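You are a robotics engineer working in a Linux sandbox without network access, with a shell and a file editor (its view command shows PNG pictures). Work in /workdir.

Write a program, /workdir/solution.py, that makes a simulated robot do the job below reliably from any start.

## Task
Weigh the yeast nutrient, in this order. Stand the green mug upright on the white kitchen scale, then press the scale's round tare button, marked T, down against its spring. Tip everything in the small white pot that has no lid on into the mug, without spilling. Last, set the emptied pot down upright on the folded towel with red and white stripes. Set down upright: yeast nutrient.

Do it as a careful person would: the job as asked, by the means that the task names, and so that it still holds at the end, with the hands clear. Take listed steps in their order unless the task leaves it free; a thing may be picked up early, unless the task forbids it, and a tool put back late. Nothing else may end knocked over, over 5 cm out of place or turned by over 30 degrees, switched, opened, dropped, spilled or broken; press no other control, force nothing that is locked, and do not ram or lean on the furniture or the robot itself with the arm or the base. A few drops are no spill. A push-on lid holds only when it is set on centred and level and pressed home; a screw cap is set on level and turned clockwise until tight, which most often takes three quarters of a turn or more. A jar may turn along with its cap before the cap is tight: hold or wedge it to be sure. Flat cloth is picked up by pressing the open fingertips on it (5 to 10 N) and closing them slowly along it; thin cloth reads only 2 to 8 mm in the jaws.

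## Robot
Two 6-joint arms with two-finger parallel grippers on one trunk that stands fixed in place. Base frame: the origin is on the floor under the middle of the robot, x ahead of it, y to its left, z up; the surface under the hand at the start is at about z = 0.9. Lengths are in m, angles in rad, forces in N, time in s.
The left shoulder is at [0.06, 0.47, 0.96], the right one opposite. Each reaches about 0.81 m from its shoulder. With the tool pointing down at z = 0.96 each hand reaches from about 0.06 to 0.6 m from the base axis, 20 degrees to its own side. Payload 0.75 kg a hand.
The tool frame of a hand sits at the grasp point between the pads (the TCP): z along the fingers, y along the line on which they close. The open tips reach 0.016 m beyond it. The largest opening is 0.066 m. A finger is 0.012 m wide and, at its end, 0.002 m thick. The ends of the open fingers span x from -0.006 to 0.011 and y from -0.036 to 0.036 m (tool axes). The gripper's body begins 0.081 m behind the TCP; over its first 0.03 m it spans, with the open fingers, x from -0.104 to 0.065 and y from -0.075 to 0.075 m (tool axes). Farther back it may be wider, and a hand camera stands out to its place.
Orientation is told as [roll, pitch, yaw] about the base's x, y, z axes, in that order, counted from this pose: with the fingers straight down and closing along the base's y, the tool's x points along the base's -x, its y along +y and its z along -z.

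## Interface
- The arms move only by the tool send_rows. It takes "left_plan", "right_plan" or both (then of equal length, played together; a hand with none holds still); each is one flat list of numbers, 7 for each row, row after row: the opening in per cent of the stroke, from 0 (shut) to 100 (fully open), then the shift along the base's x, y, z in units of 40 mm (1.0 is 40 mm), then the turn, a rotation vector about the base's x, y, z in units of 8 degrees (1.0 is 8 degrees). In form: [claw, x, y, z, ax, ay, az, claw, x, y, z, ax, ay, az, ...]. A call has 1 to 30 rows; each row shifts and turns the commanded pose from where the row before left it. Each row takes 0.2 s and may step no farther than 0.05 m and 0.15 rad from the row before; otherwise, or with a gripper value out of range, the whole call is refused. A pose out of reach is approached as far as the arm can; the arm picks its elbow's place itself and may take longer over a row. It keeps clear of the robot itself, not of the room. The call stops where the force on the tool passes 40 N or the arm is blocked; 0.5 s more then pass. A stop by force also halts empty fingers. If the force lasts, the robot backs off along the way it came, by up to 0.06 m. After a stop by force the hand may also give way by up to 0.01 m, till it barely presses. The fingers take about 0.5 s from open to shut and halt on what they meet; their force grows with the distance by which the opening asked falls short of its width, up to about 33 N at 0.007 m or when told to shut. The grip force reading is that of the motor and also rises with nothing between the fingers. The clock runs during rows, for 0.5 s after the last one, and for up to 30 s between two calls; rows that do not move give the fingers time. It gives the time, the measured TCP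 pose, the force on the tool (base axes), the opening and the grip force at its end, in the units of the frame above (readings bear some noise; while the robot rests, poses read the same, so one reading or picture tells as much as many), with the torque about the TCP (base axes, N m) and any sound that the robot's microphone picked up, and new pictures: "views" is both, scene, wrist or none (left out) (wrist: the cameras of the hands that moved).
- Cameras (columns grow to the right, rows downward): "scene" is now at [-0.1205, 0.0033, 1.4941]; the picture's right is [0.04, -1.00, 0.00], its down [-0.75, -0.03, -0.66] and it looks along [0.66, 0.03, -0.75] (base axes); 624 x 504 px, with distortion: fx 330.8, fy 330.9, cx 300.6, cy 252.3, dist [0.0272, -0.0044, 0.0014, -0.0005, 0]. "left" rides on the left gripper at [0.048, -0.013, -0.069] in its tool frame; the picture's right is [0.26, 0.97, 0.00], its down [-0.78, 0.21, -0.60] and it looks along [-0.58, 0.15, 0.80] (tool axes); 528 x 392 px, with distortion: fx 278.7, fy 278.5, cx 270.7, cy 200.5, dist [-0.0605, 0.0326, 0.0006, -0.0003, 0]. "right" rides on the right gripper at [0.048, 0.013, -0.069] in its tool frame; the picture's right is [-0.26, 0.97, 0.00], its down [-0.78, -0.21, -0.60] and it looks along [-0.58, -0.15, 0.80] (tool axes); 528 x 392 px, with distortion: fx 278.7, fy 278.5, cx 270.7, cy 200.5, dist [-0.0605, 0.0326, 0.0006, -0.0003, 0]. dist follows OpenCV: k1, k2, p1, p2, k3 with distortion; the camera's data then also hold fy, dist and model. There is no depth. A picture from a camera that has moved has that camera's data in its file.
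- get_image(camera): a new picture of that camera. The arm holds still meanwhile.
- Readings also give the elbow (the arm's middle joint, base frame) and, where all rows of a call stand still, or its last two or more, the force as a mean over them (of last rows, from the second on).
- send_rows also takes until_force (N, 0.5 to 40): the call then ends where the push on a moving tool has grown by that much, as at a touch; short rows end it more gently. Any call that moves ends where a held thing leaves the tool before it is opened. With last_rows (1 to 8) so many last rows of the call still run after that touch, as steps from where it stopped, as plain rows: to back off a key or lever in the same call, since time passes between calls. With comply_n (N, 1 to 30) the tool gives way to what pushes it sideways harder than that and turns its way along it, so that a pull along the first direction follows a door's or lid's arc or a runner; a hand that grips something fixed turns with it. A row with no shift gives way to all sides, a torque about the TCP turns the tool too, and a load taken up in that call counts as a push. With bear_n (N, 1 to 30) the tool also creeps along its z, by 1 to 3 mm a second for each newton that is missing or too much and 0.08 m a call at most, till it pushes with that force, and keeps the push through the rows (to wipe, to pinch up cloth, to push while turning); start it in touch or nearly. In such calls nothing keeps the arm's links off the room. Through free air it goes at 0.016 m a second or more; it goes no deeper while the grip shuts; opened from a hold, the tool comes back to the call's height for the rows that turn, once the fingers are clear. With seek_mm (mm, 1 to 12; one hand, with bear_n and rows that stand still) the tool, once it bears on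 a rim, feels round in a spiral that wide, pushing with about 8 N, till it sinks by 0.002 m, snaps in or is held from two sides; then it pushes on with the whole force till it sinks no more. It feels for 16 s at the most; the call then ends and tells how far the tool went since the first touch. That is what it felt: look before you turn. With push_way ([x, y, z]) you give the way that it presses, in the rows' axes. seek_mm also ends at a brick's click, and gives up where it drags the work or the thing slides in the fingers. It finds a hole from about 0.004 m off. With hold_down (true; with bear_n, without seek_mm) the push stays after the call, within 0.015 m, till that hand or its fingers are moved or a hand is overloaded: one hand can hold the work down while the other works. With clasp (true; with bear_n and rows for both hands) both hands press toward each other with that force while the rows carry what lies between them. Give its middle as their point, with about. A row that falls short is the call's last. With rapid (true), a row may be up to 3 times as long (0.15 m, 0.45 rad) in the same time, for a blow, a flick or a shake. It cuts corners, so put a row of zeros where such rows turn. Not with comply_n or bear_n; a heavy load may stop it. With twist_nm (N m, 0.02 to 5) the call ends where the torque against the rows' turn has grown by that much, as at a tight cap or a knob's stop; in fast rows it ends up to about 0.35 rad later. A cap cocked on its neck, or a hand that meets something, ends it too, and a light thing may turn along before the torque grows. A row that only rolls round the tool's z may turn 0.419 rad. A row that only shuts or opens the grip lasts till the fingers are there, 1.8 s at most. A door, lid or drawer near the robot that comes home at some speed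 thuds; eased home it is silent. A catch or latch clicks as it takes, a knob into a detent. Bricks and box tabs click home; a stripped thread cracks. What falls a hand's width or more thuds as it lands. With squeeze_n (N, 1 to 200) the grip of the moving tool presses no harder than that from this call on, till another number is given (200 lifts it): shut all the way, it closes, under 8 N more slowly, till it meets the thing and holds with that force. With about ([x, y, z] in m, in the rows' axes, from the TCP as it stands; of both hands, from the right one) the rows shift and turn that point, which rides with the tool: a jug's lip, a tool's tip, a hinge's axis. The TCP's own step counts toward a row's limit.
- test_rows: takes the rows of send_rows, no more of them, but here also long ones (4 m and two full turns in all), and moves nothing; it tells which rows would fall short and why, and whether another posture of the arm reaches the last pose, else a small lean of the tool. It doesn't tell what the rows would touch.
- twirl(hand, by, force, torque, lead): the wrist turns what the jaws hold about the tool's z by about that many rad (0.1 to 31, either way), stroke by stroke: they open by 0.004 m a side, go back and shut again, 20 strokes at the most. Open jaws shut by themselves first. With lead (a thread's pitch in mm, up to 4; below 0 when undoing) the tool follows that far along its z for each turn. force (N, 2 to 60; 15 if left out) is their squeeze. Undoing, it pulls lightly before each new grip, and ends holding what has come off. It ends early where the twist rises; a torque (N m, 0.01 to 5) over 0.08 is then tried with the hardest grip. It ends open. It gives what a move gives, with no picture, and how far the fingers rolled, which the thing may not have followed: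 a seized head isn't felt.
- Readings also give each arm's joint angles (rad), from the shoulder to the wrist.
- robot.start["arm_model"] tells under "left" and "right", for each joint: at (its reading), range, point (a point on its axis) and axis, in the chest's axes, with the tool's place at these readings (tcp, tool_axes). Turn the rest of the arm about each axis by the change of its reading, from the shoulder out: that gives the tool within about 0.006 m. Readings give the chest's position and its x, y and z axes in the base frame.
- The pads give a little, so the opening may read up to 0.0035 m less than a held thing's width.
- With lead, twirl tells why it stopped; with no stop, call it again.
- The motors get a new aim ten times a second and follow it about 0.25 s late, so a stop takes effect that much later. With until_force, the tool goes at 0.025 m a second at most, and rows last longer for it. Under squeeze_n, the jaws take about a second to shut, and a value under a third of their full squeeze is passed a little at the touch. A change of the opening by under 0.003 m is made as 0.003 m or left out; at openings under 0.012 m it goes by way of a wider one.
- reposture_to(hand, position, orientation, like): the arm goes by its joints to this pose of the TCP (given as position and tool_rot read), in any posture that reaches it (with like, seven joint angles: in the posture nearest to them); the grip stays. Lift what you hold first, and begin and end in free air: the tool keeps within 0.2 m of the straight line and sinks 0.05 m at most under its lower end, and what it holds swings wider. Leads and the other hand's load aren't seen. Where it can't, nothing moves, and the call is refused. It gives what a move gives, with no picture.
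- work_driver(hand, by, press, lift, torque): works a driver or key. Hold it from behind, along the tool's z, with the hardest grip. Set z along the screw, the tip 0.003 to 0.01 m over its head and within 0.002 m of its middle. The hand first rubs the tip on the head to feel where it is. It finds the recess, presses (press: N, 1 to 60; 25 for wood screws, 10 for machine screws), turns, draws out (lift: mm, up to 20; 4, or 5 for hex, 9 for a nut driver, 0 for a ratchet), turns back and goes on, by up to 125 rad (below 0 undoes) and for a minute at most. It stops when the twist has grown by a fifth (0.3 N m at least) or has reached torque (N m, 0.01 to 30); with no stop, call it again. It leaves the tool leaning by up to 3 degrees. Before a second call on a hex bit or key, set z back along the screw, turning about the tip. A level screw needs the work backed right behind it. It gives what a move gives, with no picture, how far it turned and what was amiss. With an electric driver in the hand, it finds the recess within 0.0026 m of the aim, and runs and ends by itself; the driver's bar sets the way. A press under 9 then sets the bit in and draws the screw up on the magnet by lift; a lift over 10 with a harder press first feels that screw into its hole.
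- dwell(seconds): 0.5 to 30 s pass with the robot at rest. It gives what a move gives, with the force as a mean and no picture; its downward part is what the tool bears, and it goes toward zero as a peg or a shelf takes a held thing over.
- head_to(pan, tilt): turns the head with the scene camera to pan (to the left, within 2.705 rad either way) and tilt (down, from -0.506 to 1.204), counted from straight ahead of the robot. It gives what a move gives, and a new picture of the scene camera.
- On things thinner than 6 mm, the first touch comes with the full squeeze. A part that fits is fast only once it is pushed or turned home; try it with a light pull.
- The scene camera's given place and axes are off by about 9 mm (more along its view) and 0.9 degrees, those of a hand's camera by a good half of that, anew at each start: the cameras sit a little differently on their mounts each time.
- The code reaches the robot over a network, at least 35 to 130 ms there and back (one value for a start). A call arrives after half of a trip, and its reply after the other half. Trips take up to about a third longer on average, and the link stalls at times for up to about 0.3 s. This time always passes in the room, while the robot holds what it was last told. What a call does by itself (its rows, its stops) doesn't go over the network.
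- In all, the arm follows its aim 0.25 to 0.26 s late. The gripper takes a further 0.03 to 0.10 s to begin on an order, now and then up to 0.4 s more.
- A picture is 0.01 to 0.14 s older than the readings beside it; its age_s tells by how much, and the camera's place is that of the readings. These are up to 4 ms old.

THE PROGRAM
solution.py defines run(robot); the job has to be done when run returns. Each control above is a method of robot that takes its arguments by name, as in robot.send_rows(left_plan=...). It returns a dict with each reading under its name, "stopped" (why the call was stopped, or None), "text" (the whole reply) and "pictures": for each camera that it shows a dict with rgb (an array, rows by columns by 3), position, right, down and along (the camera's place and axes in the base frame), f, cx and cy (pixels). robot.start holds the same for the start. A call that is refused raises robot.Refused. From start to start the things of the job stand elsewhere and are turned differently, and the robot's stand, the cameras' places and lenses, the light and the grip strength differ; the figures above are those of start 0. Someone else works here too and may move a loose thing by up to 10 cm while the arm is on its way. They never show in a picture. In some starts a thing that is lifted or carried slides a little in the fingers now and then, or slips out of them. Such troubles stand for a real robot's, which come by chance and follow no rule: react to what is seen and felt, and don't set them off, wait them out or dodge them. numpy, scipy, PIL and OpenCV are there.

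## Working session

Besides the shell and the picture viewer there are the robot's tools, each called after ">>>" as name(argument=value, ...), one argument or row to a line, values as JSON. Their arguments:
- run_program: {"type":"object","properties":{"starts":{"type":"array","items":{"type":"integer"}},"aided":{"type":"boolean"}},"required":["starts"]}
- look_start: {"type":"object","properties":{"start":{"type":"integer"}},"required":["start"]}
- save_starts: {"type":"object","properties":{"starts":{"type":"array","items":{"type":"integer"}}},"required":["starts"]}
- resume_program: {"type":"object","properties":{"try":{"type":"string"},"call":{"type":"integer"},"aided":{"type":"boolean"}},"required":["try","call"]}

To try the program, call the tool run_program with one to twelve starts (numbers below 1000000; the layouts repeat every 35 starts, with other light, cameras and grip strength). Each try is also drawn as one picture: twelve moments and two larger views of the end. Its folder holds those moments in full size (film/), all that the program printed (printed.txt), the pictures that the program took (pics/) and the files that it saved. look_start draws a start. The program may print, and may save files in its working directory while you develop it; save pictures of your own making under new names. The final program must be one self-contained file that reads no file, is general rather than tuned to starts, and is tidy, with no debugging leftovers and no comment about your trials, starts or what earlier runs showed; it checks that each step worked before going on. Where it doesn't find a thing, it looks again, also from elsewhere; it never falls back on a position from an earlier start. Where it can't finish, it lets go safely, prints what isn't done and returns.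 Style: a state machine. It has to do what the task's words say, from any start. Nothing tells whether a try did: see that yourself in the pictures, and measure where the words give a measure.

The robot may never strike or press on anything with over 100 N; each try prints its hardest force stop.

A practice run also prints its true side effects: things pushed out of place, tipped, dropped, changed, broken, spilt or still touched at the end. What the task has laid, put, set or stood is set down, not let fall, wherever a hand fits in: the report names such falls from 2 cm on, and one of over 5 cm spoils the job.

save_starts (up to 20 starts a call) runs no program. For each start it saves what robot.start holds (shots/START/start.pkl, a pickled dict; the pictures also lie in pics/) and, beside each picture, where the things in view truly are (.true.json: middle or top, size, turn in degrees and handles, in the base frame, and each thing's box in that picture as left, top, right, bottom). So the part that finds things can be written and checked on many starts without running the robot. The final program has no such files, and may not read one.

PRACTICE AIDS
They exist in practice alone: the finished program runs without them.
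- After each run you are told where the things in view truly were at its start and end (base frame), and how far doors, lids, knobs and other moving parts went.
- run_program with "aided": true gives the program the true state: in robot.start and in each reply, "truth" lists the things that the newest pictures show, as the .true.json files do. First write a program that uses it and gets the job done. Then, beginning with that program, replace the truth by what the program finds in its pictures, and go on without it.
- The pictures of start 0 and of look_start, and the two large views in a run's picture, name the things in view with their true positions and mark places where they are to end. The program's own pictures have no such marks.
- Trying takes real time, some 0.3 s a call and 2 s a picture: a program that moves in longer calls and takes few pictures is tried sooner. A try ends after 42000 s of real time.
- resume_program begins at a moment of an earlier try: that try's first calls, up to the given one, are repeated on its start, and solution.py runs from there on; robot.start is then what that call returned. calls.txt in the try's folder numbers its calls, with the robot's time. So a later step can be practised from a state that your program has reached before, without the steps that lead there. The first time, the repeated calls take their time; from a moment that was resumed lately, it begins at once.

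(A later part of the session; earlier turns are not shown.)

```bash
cd /workdir; ls; ls dev; ls runs; cat runs/009_start12/trace.txt | head -150
```

```text
dev
pics
runs
shots
solution.py
start0
a1.py
a2.py
a3.py
a4.py
a5.py
a6.py
a7.py
a8.py
ba.py
ba_004_start0.pkl
ba_004_start35.pkl
ba_004_start70.pkl
core0.py
design.py
e1.py
e2.py
e3.py
e4.py
e5.py
e6.py
gauge.py
gt_004_start0.pkl
gt_004_start35.pkl
gt_004_start70.pkl
p1_geom.py
p2_calib.py
p3_arm.py
plot.py
sheet.py
sheet0.png
sheet1.png
sheet2.png
sheet3.png
show.py
t_cal.py
util.py
wrap.py
z.png
zoom.py
003_start0
004_start0
004_start35
004_start70
005_start12
006_start0
006_start12
007_start12
008_start2
008_start7
009_start12
calib 0.00021054579623131287 31 [5, 5]
[-0.4976 -0.1905  0.3221  1.5743 -1.2022 -3.1133] [-4.5049  0.6383  3.8014] [-0.0598  0.1305  0.0561]
[ 0.9311  0.2687 -0.1091 -2.7494 -0.8607 -3.7501] [ 6.1053 -0.6216 -1.8122] [-0.6552 -0.2688 -0.0296]
    [('mug', [0.578, 0.162, 0.947], 0, -79.0), ('yea', [0.359, -0.189, 0.93], 0, -137.0)] ['yeast nutrient pot']
pitch 50.0 1
  #29 t=83.5 l line [0.572  0.2086 1.0195] err [ 0.3 -0.8 -1.5] rot 0.3 F [-14.6   6.6  -1.4] w 0.04 q [ 0.46  0.33  1.42  0.06  0.72 -0.07]
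    [('mug', [0.578, 0.162, 0.947], 0, -79.0), ('yea', [0.359, -0.189, 0.93], 0, -137.0)] ['yeast nutrient pot']
  #32 t=87.2 l line [0.5969 0.1938 0.985 ] err [ 0.7 -0.   0.1] rot 0.2 F [-15.1   6.8  -1.8] w 0.04 q [ 0.47  0.45  1.34  0.06  0.67 -0.08]
w 0.0072 [-4.8  3.   3.5]
    [('mug', [0.583, 0.147, 0.952], 5, -66.0), ('yea', [0.359, -0.189, 0.93], 0, -137.0)] ['yeast nutrient pot']
  #37 t=93.3 l line [0.5969 0.1938 1.02  ] err [ 0.9 -0.5  1.7] rot 0.6 F [  0.7   0.8 -11.8] w 0.007 q [ 0.47  0.43  1.26  0.04  0.78 -0.06]
    [('mug', [0.582, 0.148, 0.988], 5, -66.0), ('yea', [0.359, -0.189, 0.93], 0, -137.0)] ['yeast nutrient pot']
  #40 t=98.2 l line [0.5737 0.0267 1.02  ] err [ 0.6  1.  -4.2] rot 0.3 F [-23.6  20.5 -10.8] w 0.007 q [ 0.71  0.78  0.66  0.02  1.02 -0.02]
  #41 t=99.6 l line [0.5737 0.0267 1.02  ] err [-0.1 -0.8 -1.9] rot 0.3 F [-24.1  20.9 -11.3] w 0.0068 q [ 0.71  0.78  0.65  0.02  1.03 -0.03]
    [('mug', [0.548, -0.015, 0.983], 5, -79.0), ('yea', [0.359, -0.189, 0.93], 0, -137.0)] ['yeast nutrient pot']
  #44 t=102.5 l line [0.5737 0.0267 1.009 ] err [-0.5  1.   2. ] rot 0.1 F [ 28.1 -24.9   3.2] w 0.0068 q [ 0.71  0.77  0.7   0.03  0.99 -0.03]
    [('mug', [0.547, -0.014, 0.976], 5, -79.0), ('yea', [0.359, -0.189, 0.93], 0, -137.0)] ['yeast nutrient pot']
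  #46 t=104.5 l line [0.5737 0.0267 1.003 ] err [1.6 1.2 1. ] rot 0.2 F [ 8.1 -4.9  8.8] w 0.0068 q [ 0.7   0.77  0.73  0.03  0.96 -0.03]
    [('mug', [0.549, -0.014, 0.969], 5, -79.0), ('yea', [0.359, -0.189, 0.93], 0, -137.0)] ['yeast nutrient pot']
  #48 t=106.3 l line [0.5737 0.0267 0.999 ] err [1.3 1.5 5.9] rot 0.5 F [ 27.2 -22.4   3.9] w 0.0068 q [ 0.7   0.76  0.74  0.03  0.96 -0.03]
    [('mug', [0.549, -0.014, 0.97], 5, -79.0), ('yea', [0.359, -0.189, 0.93], 0, -137.0)] ['yeast nutrient pot']
  #50 t=108.5 l line [0.5737 0.0267 0.995 ] err [2.2 0.6 9.6] rot 1.3 F [ 15.4 -10.4  15. ] w 0.0068 q [ 0.7   0.76  0.76  0.03  0.93 -0.03]
    [('mug', [0.55, -0.015, 0.97], 6, -79.0), ('yea', [0.359, -0.189, 0.93], 0, -137.0)] ['yeast nutrient pot']
    [('mug', [0.556, -0.015, 0.966], 0, -69.0), ('yea', [0.359, -0.189, 0.93], 0, -137.0)] ['yeast nutrient pot']
  #55 t=115.2 l line [0.5459 0.0534 1.049 ] err [-0.1  0.2  2.5] rot 0.5 F [ 18.7 -16.7   3.8] w 0.0248 q [ 0.7   0.57  0.92  0.03  0.96 -0.03]
    [('mug', [0.556, -0.015, 0.965], 0, -69.0), ('yea', [0.359, -0.189, 0.93], 0, -137.0)] ['yeast nutrient pot']
  #58 t=118.3 l line [0.5455 0.0538 1.0924] err [-0.7  1.5  0.2] rot 0.1 F [-20.5  16.  -10.2] w 0.0248 q [ 0.7   0.6   0.72  0.02  1.14 -0.02]
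  #62 t=131.1 r line [ 0.4399 -0.0594  0.9758] err [-0.7  0.6 -0.8] rot 0.3 F [2.4 3.5 7.2] w 0.0 q [0.81 0.46 1.25 0.05 1.06 0.06]
  #64 t=134.2 r line [ 0.4399 -0.0594  0.9438] err [ 1.  -0.4  1.4] rot 0.2 F [2.5 3.9 7. ] w 0.0 q [0.81 0.48 1.31 0.05 0.98 0.06]
  #66 t=137.6 send_rows STOP=None ['heard: click']
  #66 t=137.6 r line [ 0.4399 -0.0594  0.9278] err [ 1.6 -0.2  8.4] rot 0.7 F [ 6.7  7.2 16.3] w 0.0 q [0.81 0.48 1.34 0.05 0.93 0.07]
  #67 t=139.4 r line [ 0.4399 -0.0594  0.9758] err [-0.9  1.2  1.6] rot 0.2 F [-1.4 -1.6 -8.7] w 0.0 q [0.81 0.46 1.24 0.04 1.07 0.07]
  #69 t=142.6 r line [ 0.4399 -0.0594  1.0358] err [ 0.1 -0.2  0.7] rot 0.2 F [-12.4 -12.1  -6.5] w 0.0 q [0.81 0.45 1.06 0.05 1.26 0.07]
    [('mug', [0.556, -0.015, 0.965], 0, -69.0), ('yea', [0.359, -0.189, 0.93], 0, -137.0)] ['yeast nutrient pot']
  #75 t=153.2 r line [ 0.3122 -0.2091  0.9638] err [-0.   1.7  0.8] rot 0.4 F [0.9 0.7 7. ] w 0.0659 q [ 1.09 -0.23  2.51 -1.56  0.59  2.1 ]
    [('mug', [0.556, -0.015, 0.965], 0, -69.0), ('yea', [0.359, -0.189, 0.93], 0, -137.0)] ['yeast nutrient pot']
  #78 t=157.2 r line [ 0.359 -0.189  0.932] err [ 0.6 -0.1 -0.5] rot 0.2 F [-8.8 -9.4  1.4] w 0.0659 q [ 0.96 -0.01  2.42 -1.88  0.53  2.37]
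w 0.0461
  #82 t=164.2 r line [ 0.359 -0.189  0.962] err [-1.4  1.1 -0.3] rot 0.3 F [ -0.4   1.8 -10.4] w 0.0461 q [ 0.97 -0.1   2.38 -1.66  0.5   2.12]
    [('mug', [0.556, -0.015, 0.965], 0, -69.0), ('yea', [0.357, -0.187, 0.961], 0, -137.0)] ['yeast nutrient pot']
  #85 t=167.8 r line [ 0.359 -0.189  1.055] err [ 1.7 -2.8 -0. ] rot 0.7 F [  3.2  -0.1 -10.2] w 0.0459 q [ 0.96 -0.28  2.2  -1.04  0.57  1.42]
  #87 t=177.6 r line [ 0.5675 -0.0427  1.055 ] err [-0.9  0.  -0.2] rot 0.2 F [-17.8 -17.4  -5.7] w 0.0459 q [ 0.78  0.53  1.12 -0.58  0.62  0.83]
tilt 15.0 0.069 [0.1 0.5 1.9] [ 0.773  0.55   1.108 -0.656  0.567  0.588]
    [('mug', [0.556, -0.015, 0.965], 0, -69.0), ('yea', [0.577, -0.041, 1.062], 16, -131.0)] ['yeast nutrient pot']
tilt 31.0 0.065 [ 0.3  0.4 -0.6] [ 0.768  0.545  1.152 -0.798  0.501  0.426]
    [('mug', [0.556, -0.015, 0.965], 0, -69.0), ('yea', [0.583, -0.044, 1.062], 31, -124.0)] ['yeast nutrient pot']
tilt 46.0 0.048 [ 0.4 -1.1  1.3] [ 0.763  0.543  1.216 -1.028  0.428  0.358]
    [('mug', [0.556, -0.015, 0.965], 0, -69.0), ('yea', [0.587, -0.046, 1.055], 47, -120.0)] ['yeast nutrient pot']
tilt 62.0 0.044 [-0.2  0.9 -0.3] [ 0.766  0.546  1.236 -1.213  0.398  0.243]
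    [('mug', [0.556, -0.015, 0.965], 0, -69.0), ('yea', [0.589, -0.042, 1.059], 62, -117.0)] ['yeast nutrient pot']
tilt 78.0 0.036 [-0.8  0.2  0.7] [ 0.775  0.548  1.267 -1.468  0.4    0.195]
    [('mug', [0.556, -0.015, 0.965], 0, -69.0), ('yea', [0.588, -0.04, 1.061], 78, -119.0)] ['yeast nutrient pot']
tilt 94.0 0.034 [0.3 0.3 0.8] [ 0.784  0.553  1.278 -1.658  0.414  0.087]
    [('mug', [0.556, -0.015, 0.965], 0, -69.0), ('yea', [0.587, -0.035, 1.066], 94, -124.0)] ['yeast nutrient pot']
tilt 110.0 0.029 [-1.   1.1 -0.9] [ 0.805  0.564  1.3   -1.852  0.469 -0.021]
    [('mug', [0.556, -0.015, 0.965], 0, -69.0), ('yea', [0.582, -0.03, 1.068], 109, -134.0)] ['yeast nutrient pot']
tilt 125.0 0.025 [ 0.3  0.6 -0.1] [ 0.819  0.576  1.314 -1.988  0.515 -0.182]
    [('mug', [0.556, -0.015, 0.965], 0, -69.0), ('yea', [0.578, -0.023, 1.069], 124, -146.0)] ['yeast nutrient pot']
tilt 137.0 0.012 [ 0.4 -0.1  0.3] [ 0.833  0.597  1.333 -2.079  0.56  -0.38 ]
    [('mug', [0.556, -0.015, 0.965], 0, -69.0), ('yea', [0.573, -0.018, 1.058], 136, -160.0)] ['yeast nutrient pot']
tilt 144.0 0.012 [-0.  -1.2 -1.5] [ 0.845  0.599  1.33  -2.054  0.564 -0.702]
    [('mug', [0.556, -0.015, 0.965], 0, -69.0), ('yea', [0.568, -0.012, 1.059], 142, -172.0)] ['yeast nutrient pot']
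    [('mug', [0.556, -0.015, 0.965], 0, -69.0), ('yea', [0.563, -0.042, 1.053], 4, -141.0)] ['yeast nutrient pot']
  #135 t=233.4 r line [ 0.576  -0.266   1.0552] err [ 1.4 -0.3 -0.1] rot 0.3 F [13.7  8.1 -1.7] w 0.0457 q [ 0.5   0.18  1.67 -0.87  0.53  1.19]
  #137 t=237.0 r line [ 0.576 -0.266  0.964] err [1.3 2.3 1.1] rot 0.5 F [2.9 0.  5.4] w 0.0457 q [ 0.51  0.3   1.83 -1.4   0.43  1.78]
  #138 t=238.4 r line [ 0.576 -0.266  0.964] err [-0.2 -0.2 -0.9] rot 0.3 F [12.3  5.5 -5.6] w 0.0457 q [ 0.51  0.3   1.83 -1.38  0.44  1.77]
  #140 t=241.3 r line [ 0.576 -0.266  0.953] err [-1.1  0.6  0.7] rot 0.2 F [1.4 1.1 5.8] w 0.0457 q [ 0.51  0.31  1.85 -1.46  0.43  1.85]
    [('mug', [0.556, -0.015, 0.965], 0, -69.0), ('yea', [0.572, -0.264, 0.951], 4, -162.0)] ['yeast nutrient pot']
  #142 t=243.1 r line [ 0.576 -0.266  0.949] err [-0.7 -1.2  0.8] rot 0.3 F [2.  2.2 5.3] w 0.0457 q [ 0.5   0.32  1.85 -1.5   0.43  1.88]
    [('mug', [0.556, -0.015, 0.965], 0, -69.0), ('yea', [0.572, -0.266, 0.948], 5, -162.0)] ['yeast nutrient pot']
  #144 t=244.9 r line [ 0.576 -0.266  0.945] err [ 0.8 -0.5  4.2] rot 0.7 F [-11.4  -8.1   5.7] w 0.0457 q [ 0.51  0.32  1.85 -1.53  0.44  1.91]
    [('mug', [0.556, -0.015, 0.965], 0, -69.0), ('yea', [0.574, -0.265, 0.948], 4, -162.0)] ['yeast nutrient pot']
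  #146 t=246.9 r line [ 0.576 -0.266  0.941] err [ 0.5 -0.3  7.1] rot 0.9 F [-3.9 -4.9  7.1] w 0.0457 q [ 0.51  0.33  1.86 -1.55  0.43  1.94]
    [('mug', [0.556, -0.015, 0.965], 0, -69.0), ('yea', [0.574, -0.265, 0.947], 1, -162.0)] ['yeast nutrient pot']
  #149 t=252.2 r line [ 0.5164 -0.2671  0.9778] err [ 0.1 -0.6 -0.1] rot 0.3 F [13.7  7.2 -5.2] w 0.0657 q [ 0.59  0.13  2.03 -1.42  0.5   1.85]
    [('mug', [0.556, -0.015, 0.965], 0, -69.0), ('yea', [0.574, -0.265, 0.947], 0, -162.0)] ['yeast nutrient pot']
  #152 t=255.9 r line [ 0.516  -0.2668  1.0577] err [-0.7 -0.9  0.4] rot 0.4 F [ 1.6 -1.5 -9.6] w 0.0657 q [ 0.59  0.01  1.88 -1.    0.59  1.36]
    [('mug', [0.556, -0.015, 0.965], 0, -69.0), ('yea', [0.574, -0.265, 0.947], 0, -162.0)] ['yeast nutrient pot']
```

```bash
cd /workdir/dev; cat p1_geom.py p2_calib.py p3_arm.py
```

```text
import cv2
import numpy as np
from scipy.optimize import least_squares
from scipy.spatial.transform import Rotation

# ---------------------------------------------------------------- geometry

COUNTER = 0.9
UP = np.array([0.0, 0.0, 1.0])
TOOL_DOWN = np.diag([-1.0, 1.0, -1.0])
rad = np.radians


def rotation(vector):
    return Rotation.from_rotvec(np.asarray(vector, float)).as_matrix()


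def turn_of(matrix):
    return Rotation.from_matrix(matrix).as_rotvec()


def about_y(angle):
    c, s = np.cos(angle), np.sin(angle)
    return np.array([[c, 0, s], [0, 1, 0], [-s, 0, c]])


def about_z(angle):
    c, s = np.cos(angle), np.sin(angle)
    return np.array([[c, -s, 0], [s, c, 0], [0, 0, 1]])


def wrap(angle):
    return (angle + np.pi) % (2 * np.pi) - np.pi


def heading(azimuth):
    return np.array([np.cos(azimuth), np.sin(azimuth), 0.0])


def bearing(vector):
    return float(np.arctan2(vector[1], vector[0]))


def at_height(point, z):
    return np.array([point[0], point[1], z])


def apart(a, b):
    """Distance of two points in the plan."""
    return float(np.hypot(a[0] - b[0], a[1] - b[1]))


def aim(azimuth, pitch, roll=0.0):
    """Tool axes that point along an azimuth, pitched below the horizon and rolled about themselves."""
    return about_z(azimuth) @ about_y(pitch + np.pi / 2) @ about_z(roll)


class Failure(Exception):
    """A step could not be done."""


# ---------------------------------------------------------------- kinematics

class Chain:
    """One arm's links. Joints: waist, shoulder, elbow, forearm roll, wrist pitch, wrist roll."""

    USED = [0, 1, 3, 4, 5, 6]
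    UPPER = np.array([0.0597, 0.0, 0.3])
    FORE, HAND = 0.3, 0.1996

    def __init__(self, side, start):
        model = start["arm_model"][side]
        self.sign = 1 if side == "right" else -1
        self.shoulder = np.array(start["chest position"]) + model["point"][1]
        self.limits = np.array(model["range"])[self.USED]

    def links(self, q):
        """Elbow, wrist and TCP, and the axes of the forearm and the tool."""
        upper = about_z(self.sign * q[0]) @ about_y(q[1])
        fore = upper @ about_y(q[2])
        tool = fore @ about_z(self.sign * q[3]) @ about_y(q[4]) @ about_z(self.sign * q[5])
        elbow = self.shoulder + upper @ self.UPPER
        wrist = elbow + self.FORE * fore[:, 2]
        return elbow, wrist, wrist + self.HAND * tool[:, 2], fore, tool

    def forward(self, q):
        _, _, tcp, _, tool = self.links(q)
        return tcp, tool

    def inverse(self, tcp, tool):
        """Joint angles with the elbow up and the wrist bent the positive way; None if out of reach."""
        wrist = tcp - self.HAND * tool[:, 2] - self.shoulder
        out, upper = np.hypot(wrist[0], wrist[1]), np.linalg.norm(self.UPPER)
        cosine = (wrist @ wrist - upper ** 2 - self.FORE ** 2) / (2 * upper * self.FORE)
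        if abs(cosine) > 1:
            return None
        bend, crank = np.arccos(cosine), np.arctan2(self.UPPER[0], self.UPPER[2])
        lean = np.arctan2(out, wrist[2]) - np.arctan2(self.FORE * np.sin(bend), upper + self.FORE * cosine)
        waist = bearing(wrist)
        m = (about_z(waist) @ about_y(lean + bend)).T @ tool
        return np.array([self.sign * waist, lean - crank, bend + crank,
                         self.sign * np.arctan2(m[1, 2], m[0, 2]), np.arccos(np.clip(m[2, 2], -1, 1)),
                         self.sign * np.arctan2(m[2, 1], -m[2, 0])])

    def comfortable(self, q):
        """Whether a posture keeps off the joints' ends, full stretch and the straight wrist."""
        return (q is not None and q[2] > 0.62 and q[4] > 0.26
                and bool(np.all(q > self.limits[:, 0] + 0.16) and np.all(q < self.limits[:, 1] - 0.16)))

    def give(self, q, load):
        """How far gravity pulls each joint beyond its command, and the half width of its friction band."""
        elbow, wrist, tcp, _, _ = self.links(q)
        out = heading(self.sign * q[0])
        upper, fore, hand = (elbow - self.shoulder) @ out, (wrist - elbow) @ out, (tcp - wrist) @ out
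        shoulder_sag = 0.058 * upper + 0.0445 * fore + 0.009 * hand + 0.003 * load * (upper + fore + hand)
        elbow_sag = 0.024 * fore + 0.038 * hand + 0.005 * load * (fore + hand)
        sag = np.array([0.0, shoulder_sag, elbow_sag, 0.0, 0.0, 0.0])
        band = np.array([0.0026, 0.0074 + 0.54 * abs(shoulder_sag), 0.007, 0.003, 0.004, 0.003])
        return sag, band


# ---------------------------------------------------------------- pictures

class View:
    """A picture with its lens, its place and its axes (columns: right, down, along)."""

    def __init__(self, picture):
        self.rgb = np.ascontiguousarray(picture["rgb"])
        self.focal = np.array([picture["f"], picture.get("fy", picture["f"])], float)
        self.centre = np.array([picture["cx"], picture["cy"]], float)
        self.dist = np.array(picture.get("dist", np.zeros(5)), float)
        self.place = np.array(picture["position"], float)
        self.axes = Rotation.from_matrix(
            np.array([picture["right"], picture["down"], picture["along"]], float).T).as_matrix()
        self.hidden = np.zeros(self.rgb.shape[:2], np.uint8)

    def project(self, points):
        """Pixels of points of the base frame, and which of them lie in the picture."""
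        local = (np.asarray(points, float) - self.place) @ self.axes
        depth = np.maximum(local[..., 2], 0.005)
        x, y = local[..., 0] / depth, local[..., 1] / depth
        r2 = x * x + y * y
        k1, k2, p1, p2, _ = self.dist
        capped = np.minimum(r2, 3.0)
        gain = 1 + capped * (k1 + k2 * capped)
        u = self.focal[0] * (x * gain + 2 * p1 * x * y + p2 * (r2 + 2 * x * x)) + self.centre[0]
        v = self.focal[1] * (y * gain + 2 * p2 * x * y + p1 * (r2 + 2 * y * y)) + self.centre[1]
        rows, columns = self.hidden.shape
        inside = (local[..., 2] > 0.005) & (r2 < 3.0) & (u > 2) & (v > 2) & (u < columns - 3) & (v < rows - 3)
        return np.stack([u, v], -1), inside

    def rays(self, pixels):
        """Directions of pixels in the camera's own axes."""
        lens = np.array([[self.focal[0], 0, self.centre[0]], [0, self.focal[1], self.centre[1]], [0, 0, 1]])
        flat = cv2.undistortPoints(np.asarray(pixels, float).reshape(-1, 1, 2), lens, self.dist)[:, 0]
        return np.c_[flat, np.ones(len(flat))]

    def sample(self, image, points):
        """Values of an image of this view at points of the base frame, and which of them are seen."""
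        pixels, inside = self.project(points)
        flat = np.clip(pixels.reshape(-1, 2), -9, 9999).astype(np.float32)
        count = len(flat)
        table = np.resize(flat, (-(-count // 512), 512, 2))
        values = cv2.remap(image, table, None, cv2.INTER_LINEAR).reshape(-1, *image.shape[2:])[:count]
        hidden = cv2.remap(self.hidden, table, None, cv2.INTER_NEAREST).ravel()[:count]
        return values.reshape(inside.shape + image.shape[2:]), inside & (hidden == 0).reshape(inside.shape)


def plan_grid(low, high, step, z):
    """Points of a level rectangle; the first index runs along x, the second along y."""
    x, y = np.meshgrid(np.arange(low[0], high[0], step), np.arange(low[1], high[1], step), indexing="ij")
    return np.stack([x, y, np.full_like(x, z)], -1)


def meet_plane(place, directions, z):
    return place + directions * ((z - place[..., 2:]) / directions[..., 2:])


# ---------------------------------------------------------------- calibration

class Calibration:
    """Finds the joints' offsets and the hand cameras' mounts from pictures of the speckled counter.

    A speck that two pictures show has to come out at one place on the counter from both.
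    """

    ARM_SPREAD = np.r_[rad([1.5, 1.0, 1.0, 3.0, 3.0, 4.0]), [0.004] * 3, rad([0.5] * 3)]
    SHOT_SPREAD = np.r_[[0.0005] * 3, rad([0.1] * 3)]
    SPECK_SPREAD = 0.001

    def __init__(self):
        self.shots, self.matches = [], []

    @staticmethod
    def specks(view):
        """SIFT features of the counter, seen from straight above: places, descriptors and rays."""
        grid = plan_grid((0.2, -0.45), (0.75, 0.45), 0.001, COUNTER)
        rgb, seen = view.sample(view.rgb, grid)
        grey = cv2.cvtColor(rgb, cv2.COLOR_RGB2GRAY).astype(np.float32)
        detail = grey - cv2.GaussianBlur(grey, (0, 0), 8)
        contrast = np.sqrt(cv2.GaussianBlur(detail ** 2, (0, 0), 8))
        colour = cv2.GaussianBlur((rgb.max(2) - rgb.min(2)).astype(np.float32), (0, 0), 3)
        near = ((grid - view.place) ** 2).sum(-1) < 0.9 * (view.place[2] - COUNTER)
        usable = cv2.erode((seen & near & (colour < 28) & (contrast > 2.5)).astype(np.uint8), np.ones((9, 9)))
        even = np.clip(128 + 40 * detail / (contrast + 2), 0, 255).astype(np.uint8)
        sift = cv2.SIFT_create()
        keys = sorted(sift.detect(even, usable), key=lambda k: -k.response)[:1500]
        if len(keys) < 20:
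            return None
        keys, descriptors = sift.compute(even, keys)
        places = grid[0, 0] + 0.001 * np.array([[k.pt[1] - 0.25, k.pt[0] - 0.25, 0] for k in keys])
        return places[:, :2], descriptors, view.rays(view.project(places)[0])

    def add(self, arm, view):
        specks = self.specks(view)
        if specks is None:
            return
        places, descriptors, rays = specks
        for index, (_, _, (other_places, other_descriptors, other_rays)) in enumerate(self.shots):
            pairs = cv2.BFMatcher().knnMatch(descriptors, other_descriptors, 2)
            pairs = np.array([(a.queryIdx, a.trainIdx) for a, b in pairs if a.distance < 0.8 * b.distance], int)
            pairs = pairs.reshape(-1, 2)
            pairs = pairs[np.linalg.norm(places[pairs[:, 0]] - other_places[pairs[:, 1]], axis=1) < 0.08]
            if len(pairs) < 15:
                continue
            _, agree = cv2.findHomography(1000 * places[pairs[:, 0]], 1000 * other_places[pairs[:, 1]],
                                          cv2.RANSAC, 1.2)
            pairs = pairs[agree.ravel() > 0] if agree is not None else pairs[:0]
            if len(pairs) >= 15:
                pairs = pairs[np.linspace(0, len(pairs) - 1, min(len(pairs), 30)).astype(int)]
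                self.matches.append((len(self.shots), index, rays[pairs[:, 0]], other_rays[pairs[:, 1]]))
        self.shots.append((arm, arm.read.copy(), specks))

    def linked(self, arm):
        """How many of an arm's pictures share specks with another picture."""
        return sum(self.shots[i][0] is arm for i in {i for match in self.matches for i in match[:2]})

    def solve(self):
        """Sets the errors of every arm that has pictures; gives the specks' median misfit as an angle."""
        arms = list(dict.fromkeys(shot[0] for shot in self.shots))
        first = np.concatenate([np.full(len(m[2]), m[0]) for m in self.matches])
        second = np.concatenate([np.full(len(m[2]), m[1]) for m in self.matches])
        rays = [np.concatenate([m[k] for m in self.matches]) for k in (2, 3)]
        size = 12 * len(arms)

        def misfit(x):
            errors = x[:size].reshape(-1, 12) * self.ARM_SPREAD
            noise = x[size:].reshape(-1, 6) * self.SHOT_SPREAD
            poses = [arm.camera(joints, errors[arms.index(arm)]) for arm, joints, _ in self.shots]
            places = np.array([pose[0] for pose in poses]) + noise[:, :3]
            axes = rotation(noise[:, 3:]) @ np.array([pose[1] for pose in poses])
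            a, b = (meet_plane(places[k], np.einsum("nij,nj->ni", axes[k], r), COUNTER)
                    for k, r in zip((first, second), rays))
            ranges = np.linalg.norm(a - places[first], axis=1) + np.linalg.norm(b - places[second], axis=1)
            return ((a - b)[:, :2] / ranges[:, None]).ravel() / self.SPECK_SPREAD

        x = np.zeros(size + 6 * len(self.shots))
        for width in (60, 20, 6, 2, 1.5, 1.5):
            now = misfit(x)
            slope = np.array([(misfit(x + 1e-3 * unit) - now) / 1e-3 for unit in np.eye(len(x))])
            weighted = slope / (1 + (now / width) ** 2)
            x -= np.linalg.solve(weighted @ slope.T + np.eye(len(x)), weighted @ now + x)
        for arm, errors in zip(arms, x[:size].reshape(-1, 12)):
            arm.errors = errors * self.ARM_SPREAD
        return float(np.median(np.abs(misfit(x)))) * self.SPECK_SPREAD


# ---------------------------------------------------------------- arms

def eased(count):
    """Fractions of a move that starts and ends softly."""
    t = np.arange(1, count + 1) / count
    return t * t * (3 - 2 * t)


class Halted(Failure):
    """The robot ended a move by itself."""


class Arm:
    """Moves one arm to true poses, making up for its joints' offsets, sag and friction."""

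    STROKE = 0.066

    def __init__(self, robot, side):
        self.robot, self.side = robot, side
        self.chain = Chain(side, robot.start)
        self.errors = np.zeros(12)
        self.load = 0.0
        self.opening = self.STROKE
        self.note(robot.start)
        self.home = self.read.copy()
        self.command = self.read - 0.8 * self.chain.give(self.read, 0.0)[0]
        view = View(robot.start["pictures"][side])
        tcp, tool = self.chain.forward(self.read)
        self.mount = tool.T @ (view.place - tcp), tool.T @ view.axes

    def note(self, reply):
        self.read = np.array(reply[self.side + "_joint angles"], float)[Chain.USED]
        self.width = reply[self.side + "_grip_width"]
        self.force = np.array(reply[self.side + "_force"], float)

    @property
    def posture(self):
        return self.read + self.errors[:6]

    @property
    def tcp(self):
        return self.chain.forward(self.posture)[0]

    @property
    def tool(self):
        return self.chain.forward(self.posture)[1]

    def camera(self, read, errors):
        tcp, tool = self.chain.forward(read + errors[:6])
        return tcp + tool @ (self.mount[0] + errors[6:9]), tool @ rotation(errors[9:]) @ self.mount[1]

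    def look(self):
        """A picture of the hand's camera from its true place."""
        view = View(self.send([self.command], views="wrist")["pictures"][self.side])
        view.place, view.axes = self.camera(self.read, self.errors)
        return view

    def send(self, commands, **options):
        """Plays joint commands as rows, one or more for each."""
        rows = []
        for command in commands:
            (p0, r0), (p1, r1) = self.chain.forward(self.command), self.chain.forward(command)
            shift, turn = p1 - p0, turn_of(r1 @ r0.T)
            parts = 1 + int(max(np.linalg.norm(shift) / 0.049, np.linalg.norm(turn) / 0.148))
            rows += parts * [[100 * self.opening / self.STROKE, *(shift / parts / 0.04), *(turn / parts / rad(8))]]
            self.command = command
        for first in range(0, len(rows), 30):
            plan = [float(x) for row in rows[first:first + 30] for x in row]
            reply = self.robot.send_rows(**{self.side + "_plan": plan}, **options)
            self.note(reply)
            if reply["stopped"]:
                self.command = self.read.copy()
                raise Halted(f"the {self.side} arm stopped: {reply['stopped']}")
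        return reply

    def follow(self, postures, free=True):
        """Goes through true postures, each joint's command leading it by the width of its friction.

        After a move through free air, what is left of the error corrects the reckoned command.
        """
        goals = np.array(postures) - self.errors[:6]
        at, ways = self.read.copy(), np.zeros(6)
        sag, band = self.chain.give(at, self.load)
        ahead = goals[min(2, len(goals) - 1)] - at
        commands = [np.where(np.abs(ahead) > 0.0009, at + np.sign(ahead) * band - sag, self.command)]
        for goal in goals:
            sag, band = self.chain.give(goal, self.load)
            moving = np.abs(goal - at) > 0.0009
            ways = np.where(moving, np.sign(goal - at), ways)
            at = np.where(moving, goal, at)
            commands.append(np.where(ways != 0, at + ways * band - sag, commands[-1]))
        self.send(commands + commands[-1:])
        if free:
            self.command = self.command + 0.4 * np.clip(self.read - at, -0.05, 0.05)

    def solve(self, tcp, tool):
        posture = self.chain.inverse(np.asarray(tcp, float), tool)
        if posture is None:
            raise Failure(f"the {self.side} arm cannot reach {np.round(tcp, 3)}")
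        return posture

    def swing(self, posture, pace=0.04):
        """Goes to a posture by the joints."""
        start = self.posture
        way = np.linalg.norm(self.chain.forward(posture)[0] - self.tcp)
        count = int(np.ceil(1.5 * max(way / pace, np.abs(posture - start).max() / 0.14))) + 1
        self.follow([start + (posture - start) * t for t in eased(count)])

    def line(self, tcp, tool=None, pace=0.02, free=True):
        """Goes to a pose on a straight line; pace is the longest step of a row."""
        p0, r0 = self.tcp, self.tool
        turn = np.zeros(3) if tool is None else turn_of(tool @ r0.T)
        count = int(np.ceil(1.5 * max(np.linalg.norm(tcp - p0) / pace, np.linalg.norm(turn) / (4 * pace)))) + 1
        self.follow([self.solve(p0 + (tcp - p0) * t, rotation(turn * t) @ r0) for t in eased(count)], free)

    def reach(self, tcp, tool, pace=0.02, within=0.002):
        """Goes to a pose on a straight line and corrects till it is there."""
        for _ in range(4):
            self.line(tcp, tool, pace)
            if np.linalg.norm((self.tcp - tcp) * [1, 1, 0.6]) < within:
                break

    def grip(self, opening, rows=3, **options):
        self.opening = opening
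        self.send(rows * [self.command], **options)
```

```bash
cd /workdir/dev; cat e6.py wrap.py show.py util.py
```

```text
POSTURES=[[0.3,-0.4,1.9,0.1,1.2,-1.3],[1.2,0.6,0.7,-1.1,1.5,-1.1],[0.9,0.0,1.6,1.0,0.6,0.2],[1.0,0.2,1.3,-0.4,1.4,1.7],[0.3,0.2,1.3,0.9,1.5,1.6]]
def calibrate(arms):
    c=Calibration()
    for a in arms:
        for q in POSTURES:
            a.swing(np.array(q));c.add(a,a.look())
        a.swing(a.home)
    m=c.solve()
    dbg('calib',m,len(c.matches),[c.linked(a) for a in arms])
    for a in arms: dbg(np.degrees(a.errors[:6]),a.errors[6:9]*1000,np.degrees(a.errors[9:]))
def scene(robot):
    r=robot.get_image(camera='scene');v=View(r['pictures']['scene']);_keep(v,'scene',robot)
    T={t['name']:t for t in r['truth']}
    dbg('   ',[(n[:3],T[n]['centre'],T[n].get('tilt'),T[n].get('yaw')) for n in ('mug','yeast nutrient pot') if n in T],[n for n in T if 'nutr' in n])
    return T
def hand_points(width):
    P=[]
    for z in np.linspace(0.016,-0.081,11):
        b=0.016-z
        for x in (-0.006-0.17*b,0.011+0.1*b):
            for y in (width/2,width/2+0.003+0.4*b): P+=[[x,y,z],[x,-y,z]]
    P+=[[x,y,z] for x in np.linspace(-0.104,0.065,12) for y in np.linspace(-0.075,0.075,11) for z in(-0.081,-0.111)]
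    return np.array(P)
def pour_poses(mug,rim,az,a,hg,n=30,b0=rad(3),top=rad(170)):
    u=np.array([-np.cos(a),0,-np.sin(a)]);e1=np.array([0,1.,0]);e2=np.cross(u,e1)
    ring=np.array([np.cos(t)*e1+np.sin(t)*e2 for t in np.linspace(0,2*np.pi,16,endpoint=False)])
    P=np.vstack([hand_points(0.048)]+[u*(h-hg)+ring*r for h,r in((0,.024),(.015,.024),(.03,.024),(.045,.024),(.06,.021))])
    out=[]
    for roll in np.linspace(0,top,n+1):
        tool=aim(az,a+(b0-a)*min(1,roll/rad(140)),-roll)
        w=tool@u;way=heading(bearing(w)) if roll>0.01 else heading(az+np.pi/2)
        tilt=np.arccos(np.clip(w[2],-1,1))
        lip=w*(0.06-hg)+0.018*(way*np.cos(tilt)-UP*np.sin(tilt))
        p=at_height(mug,0)-0.012*way-at_height(lip,0)
        Q=p+P@tool.T;d=np.hypot(*(Q-mug)[:,:2].T)
        p[2]=max((rim+0.01-Q[:,2]-np.maximum(0,d-0.047)*3).max(),0.935-Q[:,2].min())
        out.append((p,tool,tilt,p[2]+lip[2]-rim))
    return out
def run(robot):
    L,R=Arm(robot,'left'),Arm(robot,'right')
    robot.head_to(pan=0.0,tilt=0.8)
    calibrate([L,R])
    for k in range(3):
        T=scene(robot)
        mug=np.array(T['mug']['centre']);pan=np.array(T['kitchen scale pan']['top']);hy=rad(T['mug']['yaw'])
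        az=bearing(mug-L.chain.shoulder);az2=bearing(pan-L.chain.shoulder)
        side=max((1,-1),key=lambda s:abs(wrap(az+s*np.pi/2-hy)))
        for pitch in rad(np.arange(70,30,-2.5)):
            if L.chain.comfortable(L.chain.inverse(at_height(pan,1.025)+0.037*heading(az2+side*np.pi/2),aim(az2,pitch))): break
        dbg('pitch',np.degrees(pitch),side)
        tool=aim(az,pitch);g=at_height(mug,0.995-0.01)+0.037*heading(az+side*np.pi/2)
        L.opening=0.04
        L.swing(L.solve(g-0.09*tool[:,2],tool));L.look()
        L.reach(g-0.045*tool[:,2],tool);L.look()
        if apart(scene(robot)['mug']['centre'],mug)<0.002: break
    L.reach(g,tool,0.01);L.look()
    L.grip(0.0,5);dbg('w',L.width,L.force);L.look();scene(robot)
    L.load=3.0
    L.reach(g+[0,0,0.035],tool,0.01);L.look();scene(robot)
    tool2=aim(az2,pitch);g2=at_height(pan,g[2]+0.018)+0.037*heading(az2+side*np.pi/2)
    L.reach(g2+[0,0,0.017],tool2,0.02);L.look();scene(robot)
    for dz in (0.006,0.0,-0.004,-0.008):
        L.line(g2+[0,0,dz],tool2,0.005,free=False);scene(robot)
    L.look()
    L.load=0
    L.grip(0.025,4);scene(robot)
    L.line(g2-0.06*tool2[:,2],tool2,0.01);L.look();scene(robot)
    L.line(L.tcp+[0,0,0.04],tool2)
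    L.swing(L.home)
    b=np.array(T['kitchen scale tare button']['handles'][0]);az=bearing(b-R.chain.shoulder)
    tool=aim(az,rad(68));g=b-0.016*tool[:,2]
    R.opening=0
    R.swing(R.solve(g+[0,0,0.1],tool));R.look()
    R.reach(g+[0,0,0.04],tool);R.look()
    R.reach(g+[0,0,0.008],tool,0.01);R.look()
    R.line(g-[0,0,0.008],tool,0.005,free=False)
    R.line(g+[0,0,0.04],tool,free=False);R.look()
    R.line(g+[0,0,0.1],tool);T=scene(robot)
    a=rad(32);hg=0.032;R.opening=0.066
    for k in range(3):
        pot=np.array(T['yeast nutrient pot']['centre']);az=bearing(pot-R.chain.shoulder)-rad(20)
        tool=aim(az,a);g=at_height(pot,0.9+hg)
        R.swing(R.solve(at_height(pot,1.06),aim(az,rad(85))));R.look()
        R.swing(R.solve(g-0.07*tool[:,2]+[0,0,0.04],tool));R.look()
        R.reach(g-0.06*tool[:,2],tool);R.look()
        T=scene(robot)
        if 'yeast nutrient pot' not in T or apart(T['yeast nutrient pot']['centre'],pot)<0.002: break
    R.reach(g,tool,0.01);R.look()
    R.grip(0.0,7,squeeze_n=15);dbg('w',R.width);R.look()
    R.line(g+[0,0,0.03],tool,0.01);R.look();scene(robot)
    mug=np.array(T['mug']['centre'])
    PP=pour_poses(mug,1.013,bearing(mug-R.chain.shoulder)-rad(20),a,hg)
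    R.line(at_height(g,PP[0][0][2]),tool)
    az=bearing(mug-L.chain.shoulder)
    L.opening=0.066
    L.swing(L.solve(at_height(mug,1.09)-0.15*heading(az),aim(az,rad(60))))
    R.reach(*PP[0][:2]);R.look();L.look()
    for k in range(1,31,3):
        R.follow([R.solve(*x[:2]) for x in PP[k:k+3]])
        dbg('tilt',np.degrees(PP[k+2][2]).round(),PP[k+2][3].round(3),((R.tcp-PP[k+2][0])*1000).round(1),R.read);L.look();R.look();scene(robot)
    R.follow([R.solve(*x[:2]) for x in PP[::-1]]);L.look();scene(robot)
    L.swing(L.home)
    tw=np.array(T['folded tea towel']['centre']);tool=aim(bearing(tw-R.chain.shoulder)-rad(20),a)
    g=at_height(tw,0.917+hg)
    R.line(at_height(g,R.tcp[2]),tool);R.look()
    R.reach(g+[0,0,0.015],tool);R.look()
    for dz in (0.004,0,-0.004,-0.008):
        R.line(g+[0,0,dz],tool,0.005,free=False);scene(robot)
    R.grip(0.066,4);R.line(R.tcp-0.07*tool[:,2],tool,0.01);R.look();scene(robot)
    R.line(R.tcp+[0,0,0.08],tool);R.swing(R.home);scene(robot)


# ---- development wrapper
import pickle as _pickle, traceback as _tb
np.set_printoptions(precision=4,suppress=True,linewidth=200)
_LOG=[];_TR=open('trace.txt','w');_VIEWS=[]
def dbg(*a): print(*a,file=_TR,flush=True)
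class _Robot:
    def __init__(s,r): s._r=r;s.start=r.start;s.Refused=r.Refused;s.n=0;s.last=r.start
    def __getattr__(s,name):
        f=getattr(s._r,name)
        def call(**kw):
            r=f(**kw);s.n+=1;s.last=dict(s.last,**r)
            _LOG.append(dict({k:v for k,v in r.items() if k!='pictures'},call=name,args=kw,n=s.n))
            extra=[l for l in r['text'].split('\n') if not l.startswith(('time','left_','right_','chest','head pan','left joints','right joints','truth'))]
            if r.get('stopped') or (extra and name!='get_image'): dbg(f'  #{s.n} t={s.last["time"]} {name} STOP={r.get("stopped")}',[e[:200] for e in extra])
            return r
        return call
_look=Arm.look
def _look2(self,*a,**k):
    v=_look(self,*a,**k);_keep(v,self.side,self.robot,self);return v
def _keep(v,side,robot,arm=None):
    _VIEWS.append(dict(side=side,n=robot.n,t=robot.last['time'],state=_STATE[0],view={k:x for k,x in v.__dict__.items() if k in('rgb','focal','centre','dist','place','axes')},truth=robot.last.get('truth'),**({} if arm is None else dict(tcp=arm.tcp,tool=arm.tool,width=arm.width,read=arm.read,errors=arm.errors.copy()))))
_STATE=['']
Arm.look=_look2
_line=Arm.line
def _line2(self,tcp,tool=None,*a,**k):
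    try: _line(self,tcp,tool,*a,**k)
    finally: dbg(f'  #{self.robot.n} t={self.robot.last["time"]} {self.side[0]} line {np.round(tcp,4)} err {((self.tcp-tcp)*1000).round(1)} rot {np.degrees(np.linalg.norm(turn_of(tool@self.tool.T))) if tool is not None else 0:.1f} F {self.force} w {self.width} q {self.read.round(2)}')
Arm.line=_line2
_MOVES=[]
_follow=Arm.follow
def _follow2(self,postures,*a,**k):
    m=dict(side=self.side,q0=self.read.copy(),c0=self.command.copy(),goals=np.array(postures)-self.errors[:6],load=self.load,state=_STATE[0])
    try: _follow(self,postures,*a,**k)
    finally: m.update(q1=self.read.copy(),c1=self.command.copy(),n=self.robot.n);_MOVES.append(m)
Arm.follow=_follow2
if 'Job' in globals():
    _scene=Job.scene
    def _scene2(self,*a,**k):
        v=_scene(self,*a,**k);_keep(v,'scene',self.robot);return v
    Job.scene=_scene2
    for _n in getattr(Job,'STATES',()):
        def _mk(n,f):
            def g(self):
                _STATE[0]=n;dbg(f'== {n} #{self.robot.n} t={self.robot.last["time"]}')
                try: return f(self)
                except Failure as e: dbg('  FAIL',e);raise
            g.__name__=n
            return g
        setattr(Job,_n,_mk(_n,getattr(Job,_n)))
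_run=run
def run(robot):
    try: _run(_Robot(robot))
    except Exception: dbg(_tb.format_exc());print('EXC',_tb.format_exc()[-300:])
    finally:
        _pickle.dump(dict(moves=_MOVES,log=_LOG,views=_VIEWS,start={k:v for k,v in robot.start.items()}),open('log.pkl','wb'));_TR.flush()
import sys,pickle,cv2,numpy as np
from util import tile
run=sys.argv[1];D=pickle.load(open(f'../runs/{run}/log.pkl','rb'))['views']
if len(sys.argv)==2: print(' '.join(f"{i}:{d['side'][0]}#{d['n']}{'/'+d['state'] if d['state'] and (i==0 or D[i-1]['state']!=d['state']) else ''}" for i,d in enumerate(D)));sys.exit()
ims=[]
for i in sys.argv[2].split(','):
    d=D[int(i)];im=d['view']['rgb'].copy()
    if d['side']=='scene': im=cv2.resize(im[100:346,140:470],None,fx=1.6,fy=1.6,interpolation=cv2.INTER_CUBIC)
    cv2.putText(im,f"{i} #{d['n']} {d['state']}",(4,16),0,0.5,(255,255,0),1);ims.append(im)
tile(ims,int(sys.argv[3]) if len(sys.argv)>3 else 3,'z.png')
import numpy as np, cv2, pickle, json, glob
from scipy.spatial.transform import Rotation as Rot
np.set_printoptions(precision=4,suppress=True,linewidth=160)
DOWN=np.diag([-1.,1.,-1.])
def rv(v): return Rot.from_rotvec(np.asarray(v,float)).as_matrix()
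def logR(R): return Rot.from_matrix(R).as_rotvec()
def tool_R(rpy): return Rot.from_euler('xyz',rpy).as_matrix()@DOWN
def camR(p): return np.array([p['right'],p['down'],p['along']]).T
def K(p): return np.array([[p['f'],0,p['cx']],[0,p.get('fy',p['f']),p['cy']],[0,0,1.]])
def proj(p,X):
    X=np.asarray(X,float).reshape(-1,3)
    c=(X-p['position'])@camR(p)
    uv=cv2.projectPoints(c,np.zeros(3),np.zeros(3),K(p),np.array(p['dist'],float))[0][:,0]
    uv[c[:,2]<0.005]=np.nan
    return uv
def circ(c,r,n=60):
    a=np.linspace(0,2*np.pi,n)
    return np.c_[c[0]+r*np.cos(a),c[1]+r*np.sin(a),np.full(n,c[2])]
def draw(im,uv,col=(0,255,255),s=1):
    for u in uv:
        if np.isfinite(u).all() and abs(u).max()<5000: cv2.circle(im,(int(round(u[0]*s+(s-1)/2)),int(round(u[1]*s+(s-1)/2))),1,col,-1)
def tile(ims,cols,name):
    h=max(i.shape[0] for i in ims);w=max(i.shape[1] for i in ims)
    ims=[cv2.copyMakeBorder(i,0,h-i.shape[0],0,w-i.shape[1],0) for i in ims]
    while len(ims)%cols: ims.append(np.zeros_like(ims[0]))
    cv2.imwrite(name,np.vstack([np.hstack(ims[k:k+cols]) for k in range(0,len(ims),cols)])[:,:,::-1])
```

```bash
cd /workdir/dev; python3 show.py 009_start12; ls ../runs/009_start12 ../runs/009_start12/film; cat ../runs/009_start12/printed.txt | head -30
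```

```text
0:l#3 1:l#5 2:l#8 3:l#10 4:l#12 5:r#15 6:r#17 7:r#20 8:r#22 9:r#24 10:s#26 11:l#28 12:l#30 13:s#31 14:l#33 15:l#35 16:s#36 17:l#38 18:s#39 19:l#42 20:s#43 21:s#45 22:s#47 23:s#49 24:s#51 25:l#52 26:s#54 27:l#56 28:s#57 29:r#61 30:r#63 31:r#65 32:r#68 33:s#70 34:r#72 35:r#74 36:r#76 37:s#77 38:r#79 39:r#81 40:r#83 41:s#84 42:r#88 43:l#89 44:l#91 45:r#92 46:s#93 47:l#95 48:r#96 49:s#97 50:l#99 51:r#100 52:s#101 53:l#103 54:r#104 55:s#105 56:l#107 57:r#108 58:s#109 59:l#111 60:r#112 61:s#113 62:l#115 63:r#116 64:s#117 65:l#119 66:r#120 67:s#121 68:l#123 69:r#124 70:s#125 71:l#127 72:r#128 73:s#129 74:l#132 75:s#133 76:r#136 77:r#139 78:s#141 79:s#143 80:s#145 81:s#147 82:r#150 83:s#151 84:s#154
../runs/009_start12:
calls.txt
film
film.png
log.pkl
pics
printed.txt
solution.py
trace.txt

../runs/009_start12/film:
00_0s.png
01_32s.png
02_70s.png
03_85s.png
04_103s.png
05_123s.png
06_164s.png
07_193s.png
08_215s.png
09_241s.png
10_247s.png
11_260s.png
```

```bash
cd /workdir/dev; python3 show.py 009_start12 11,12,14,15,17,19,20,25,27 3; cp z.png z1.png; python3 show.py 009_start12 29,30,31,32,34,35,36,38,39 3; cp z.png z2.png; python3 show.py 009_start12 42,43,46,53,54,55,56,57,58 3; cp z.png z3.png
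```

```text
(no output)
```

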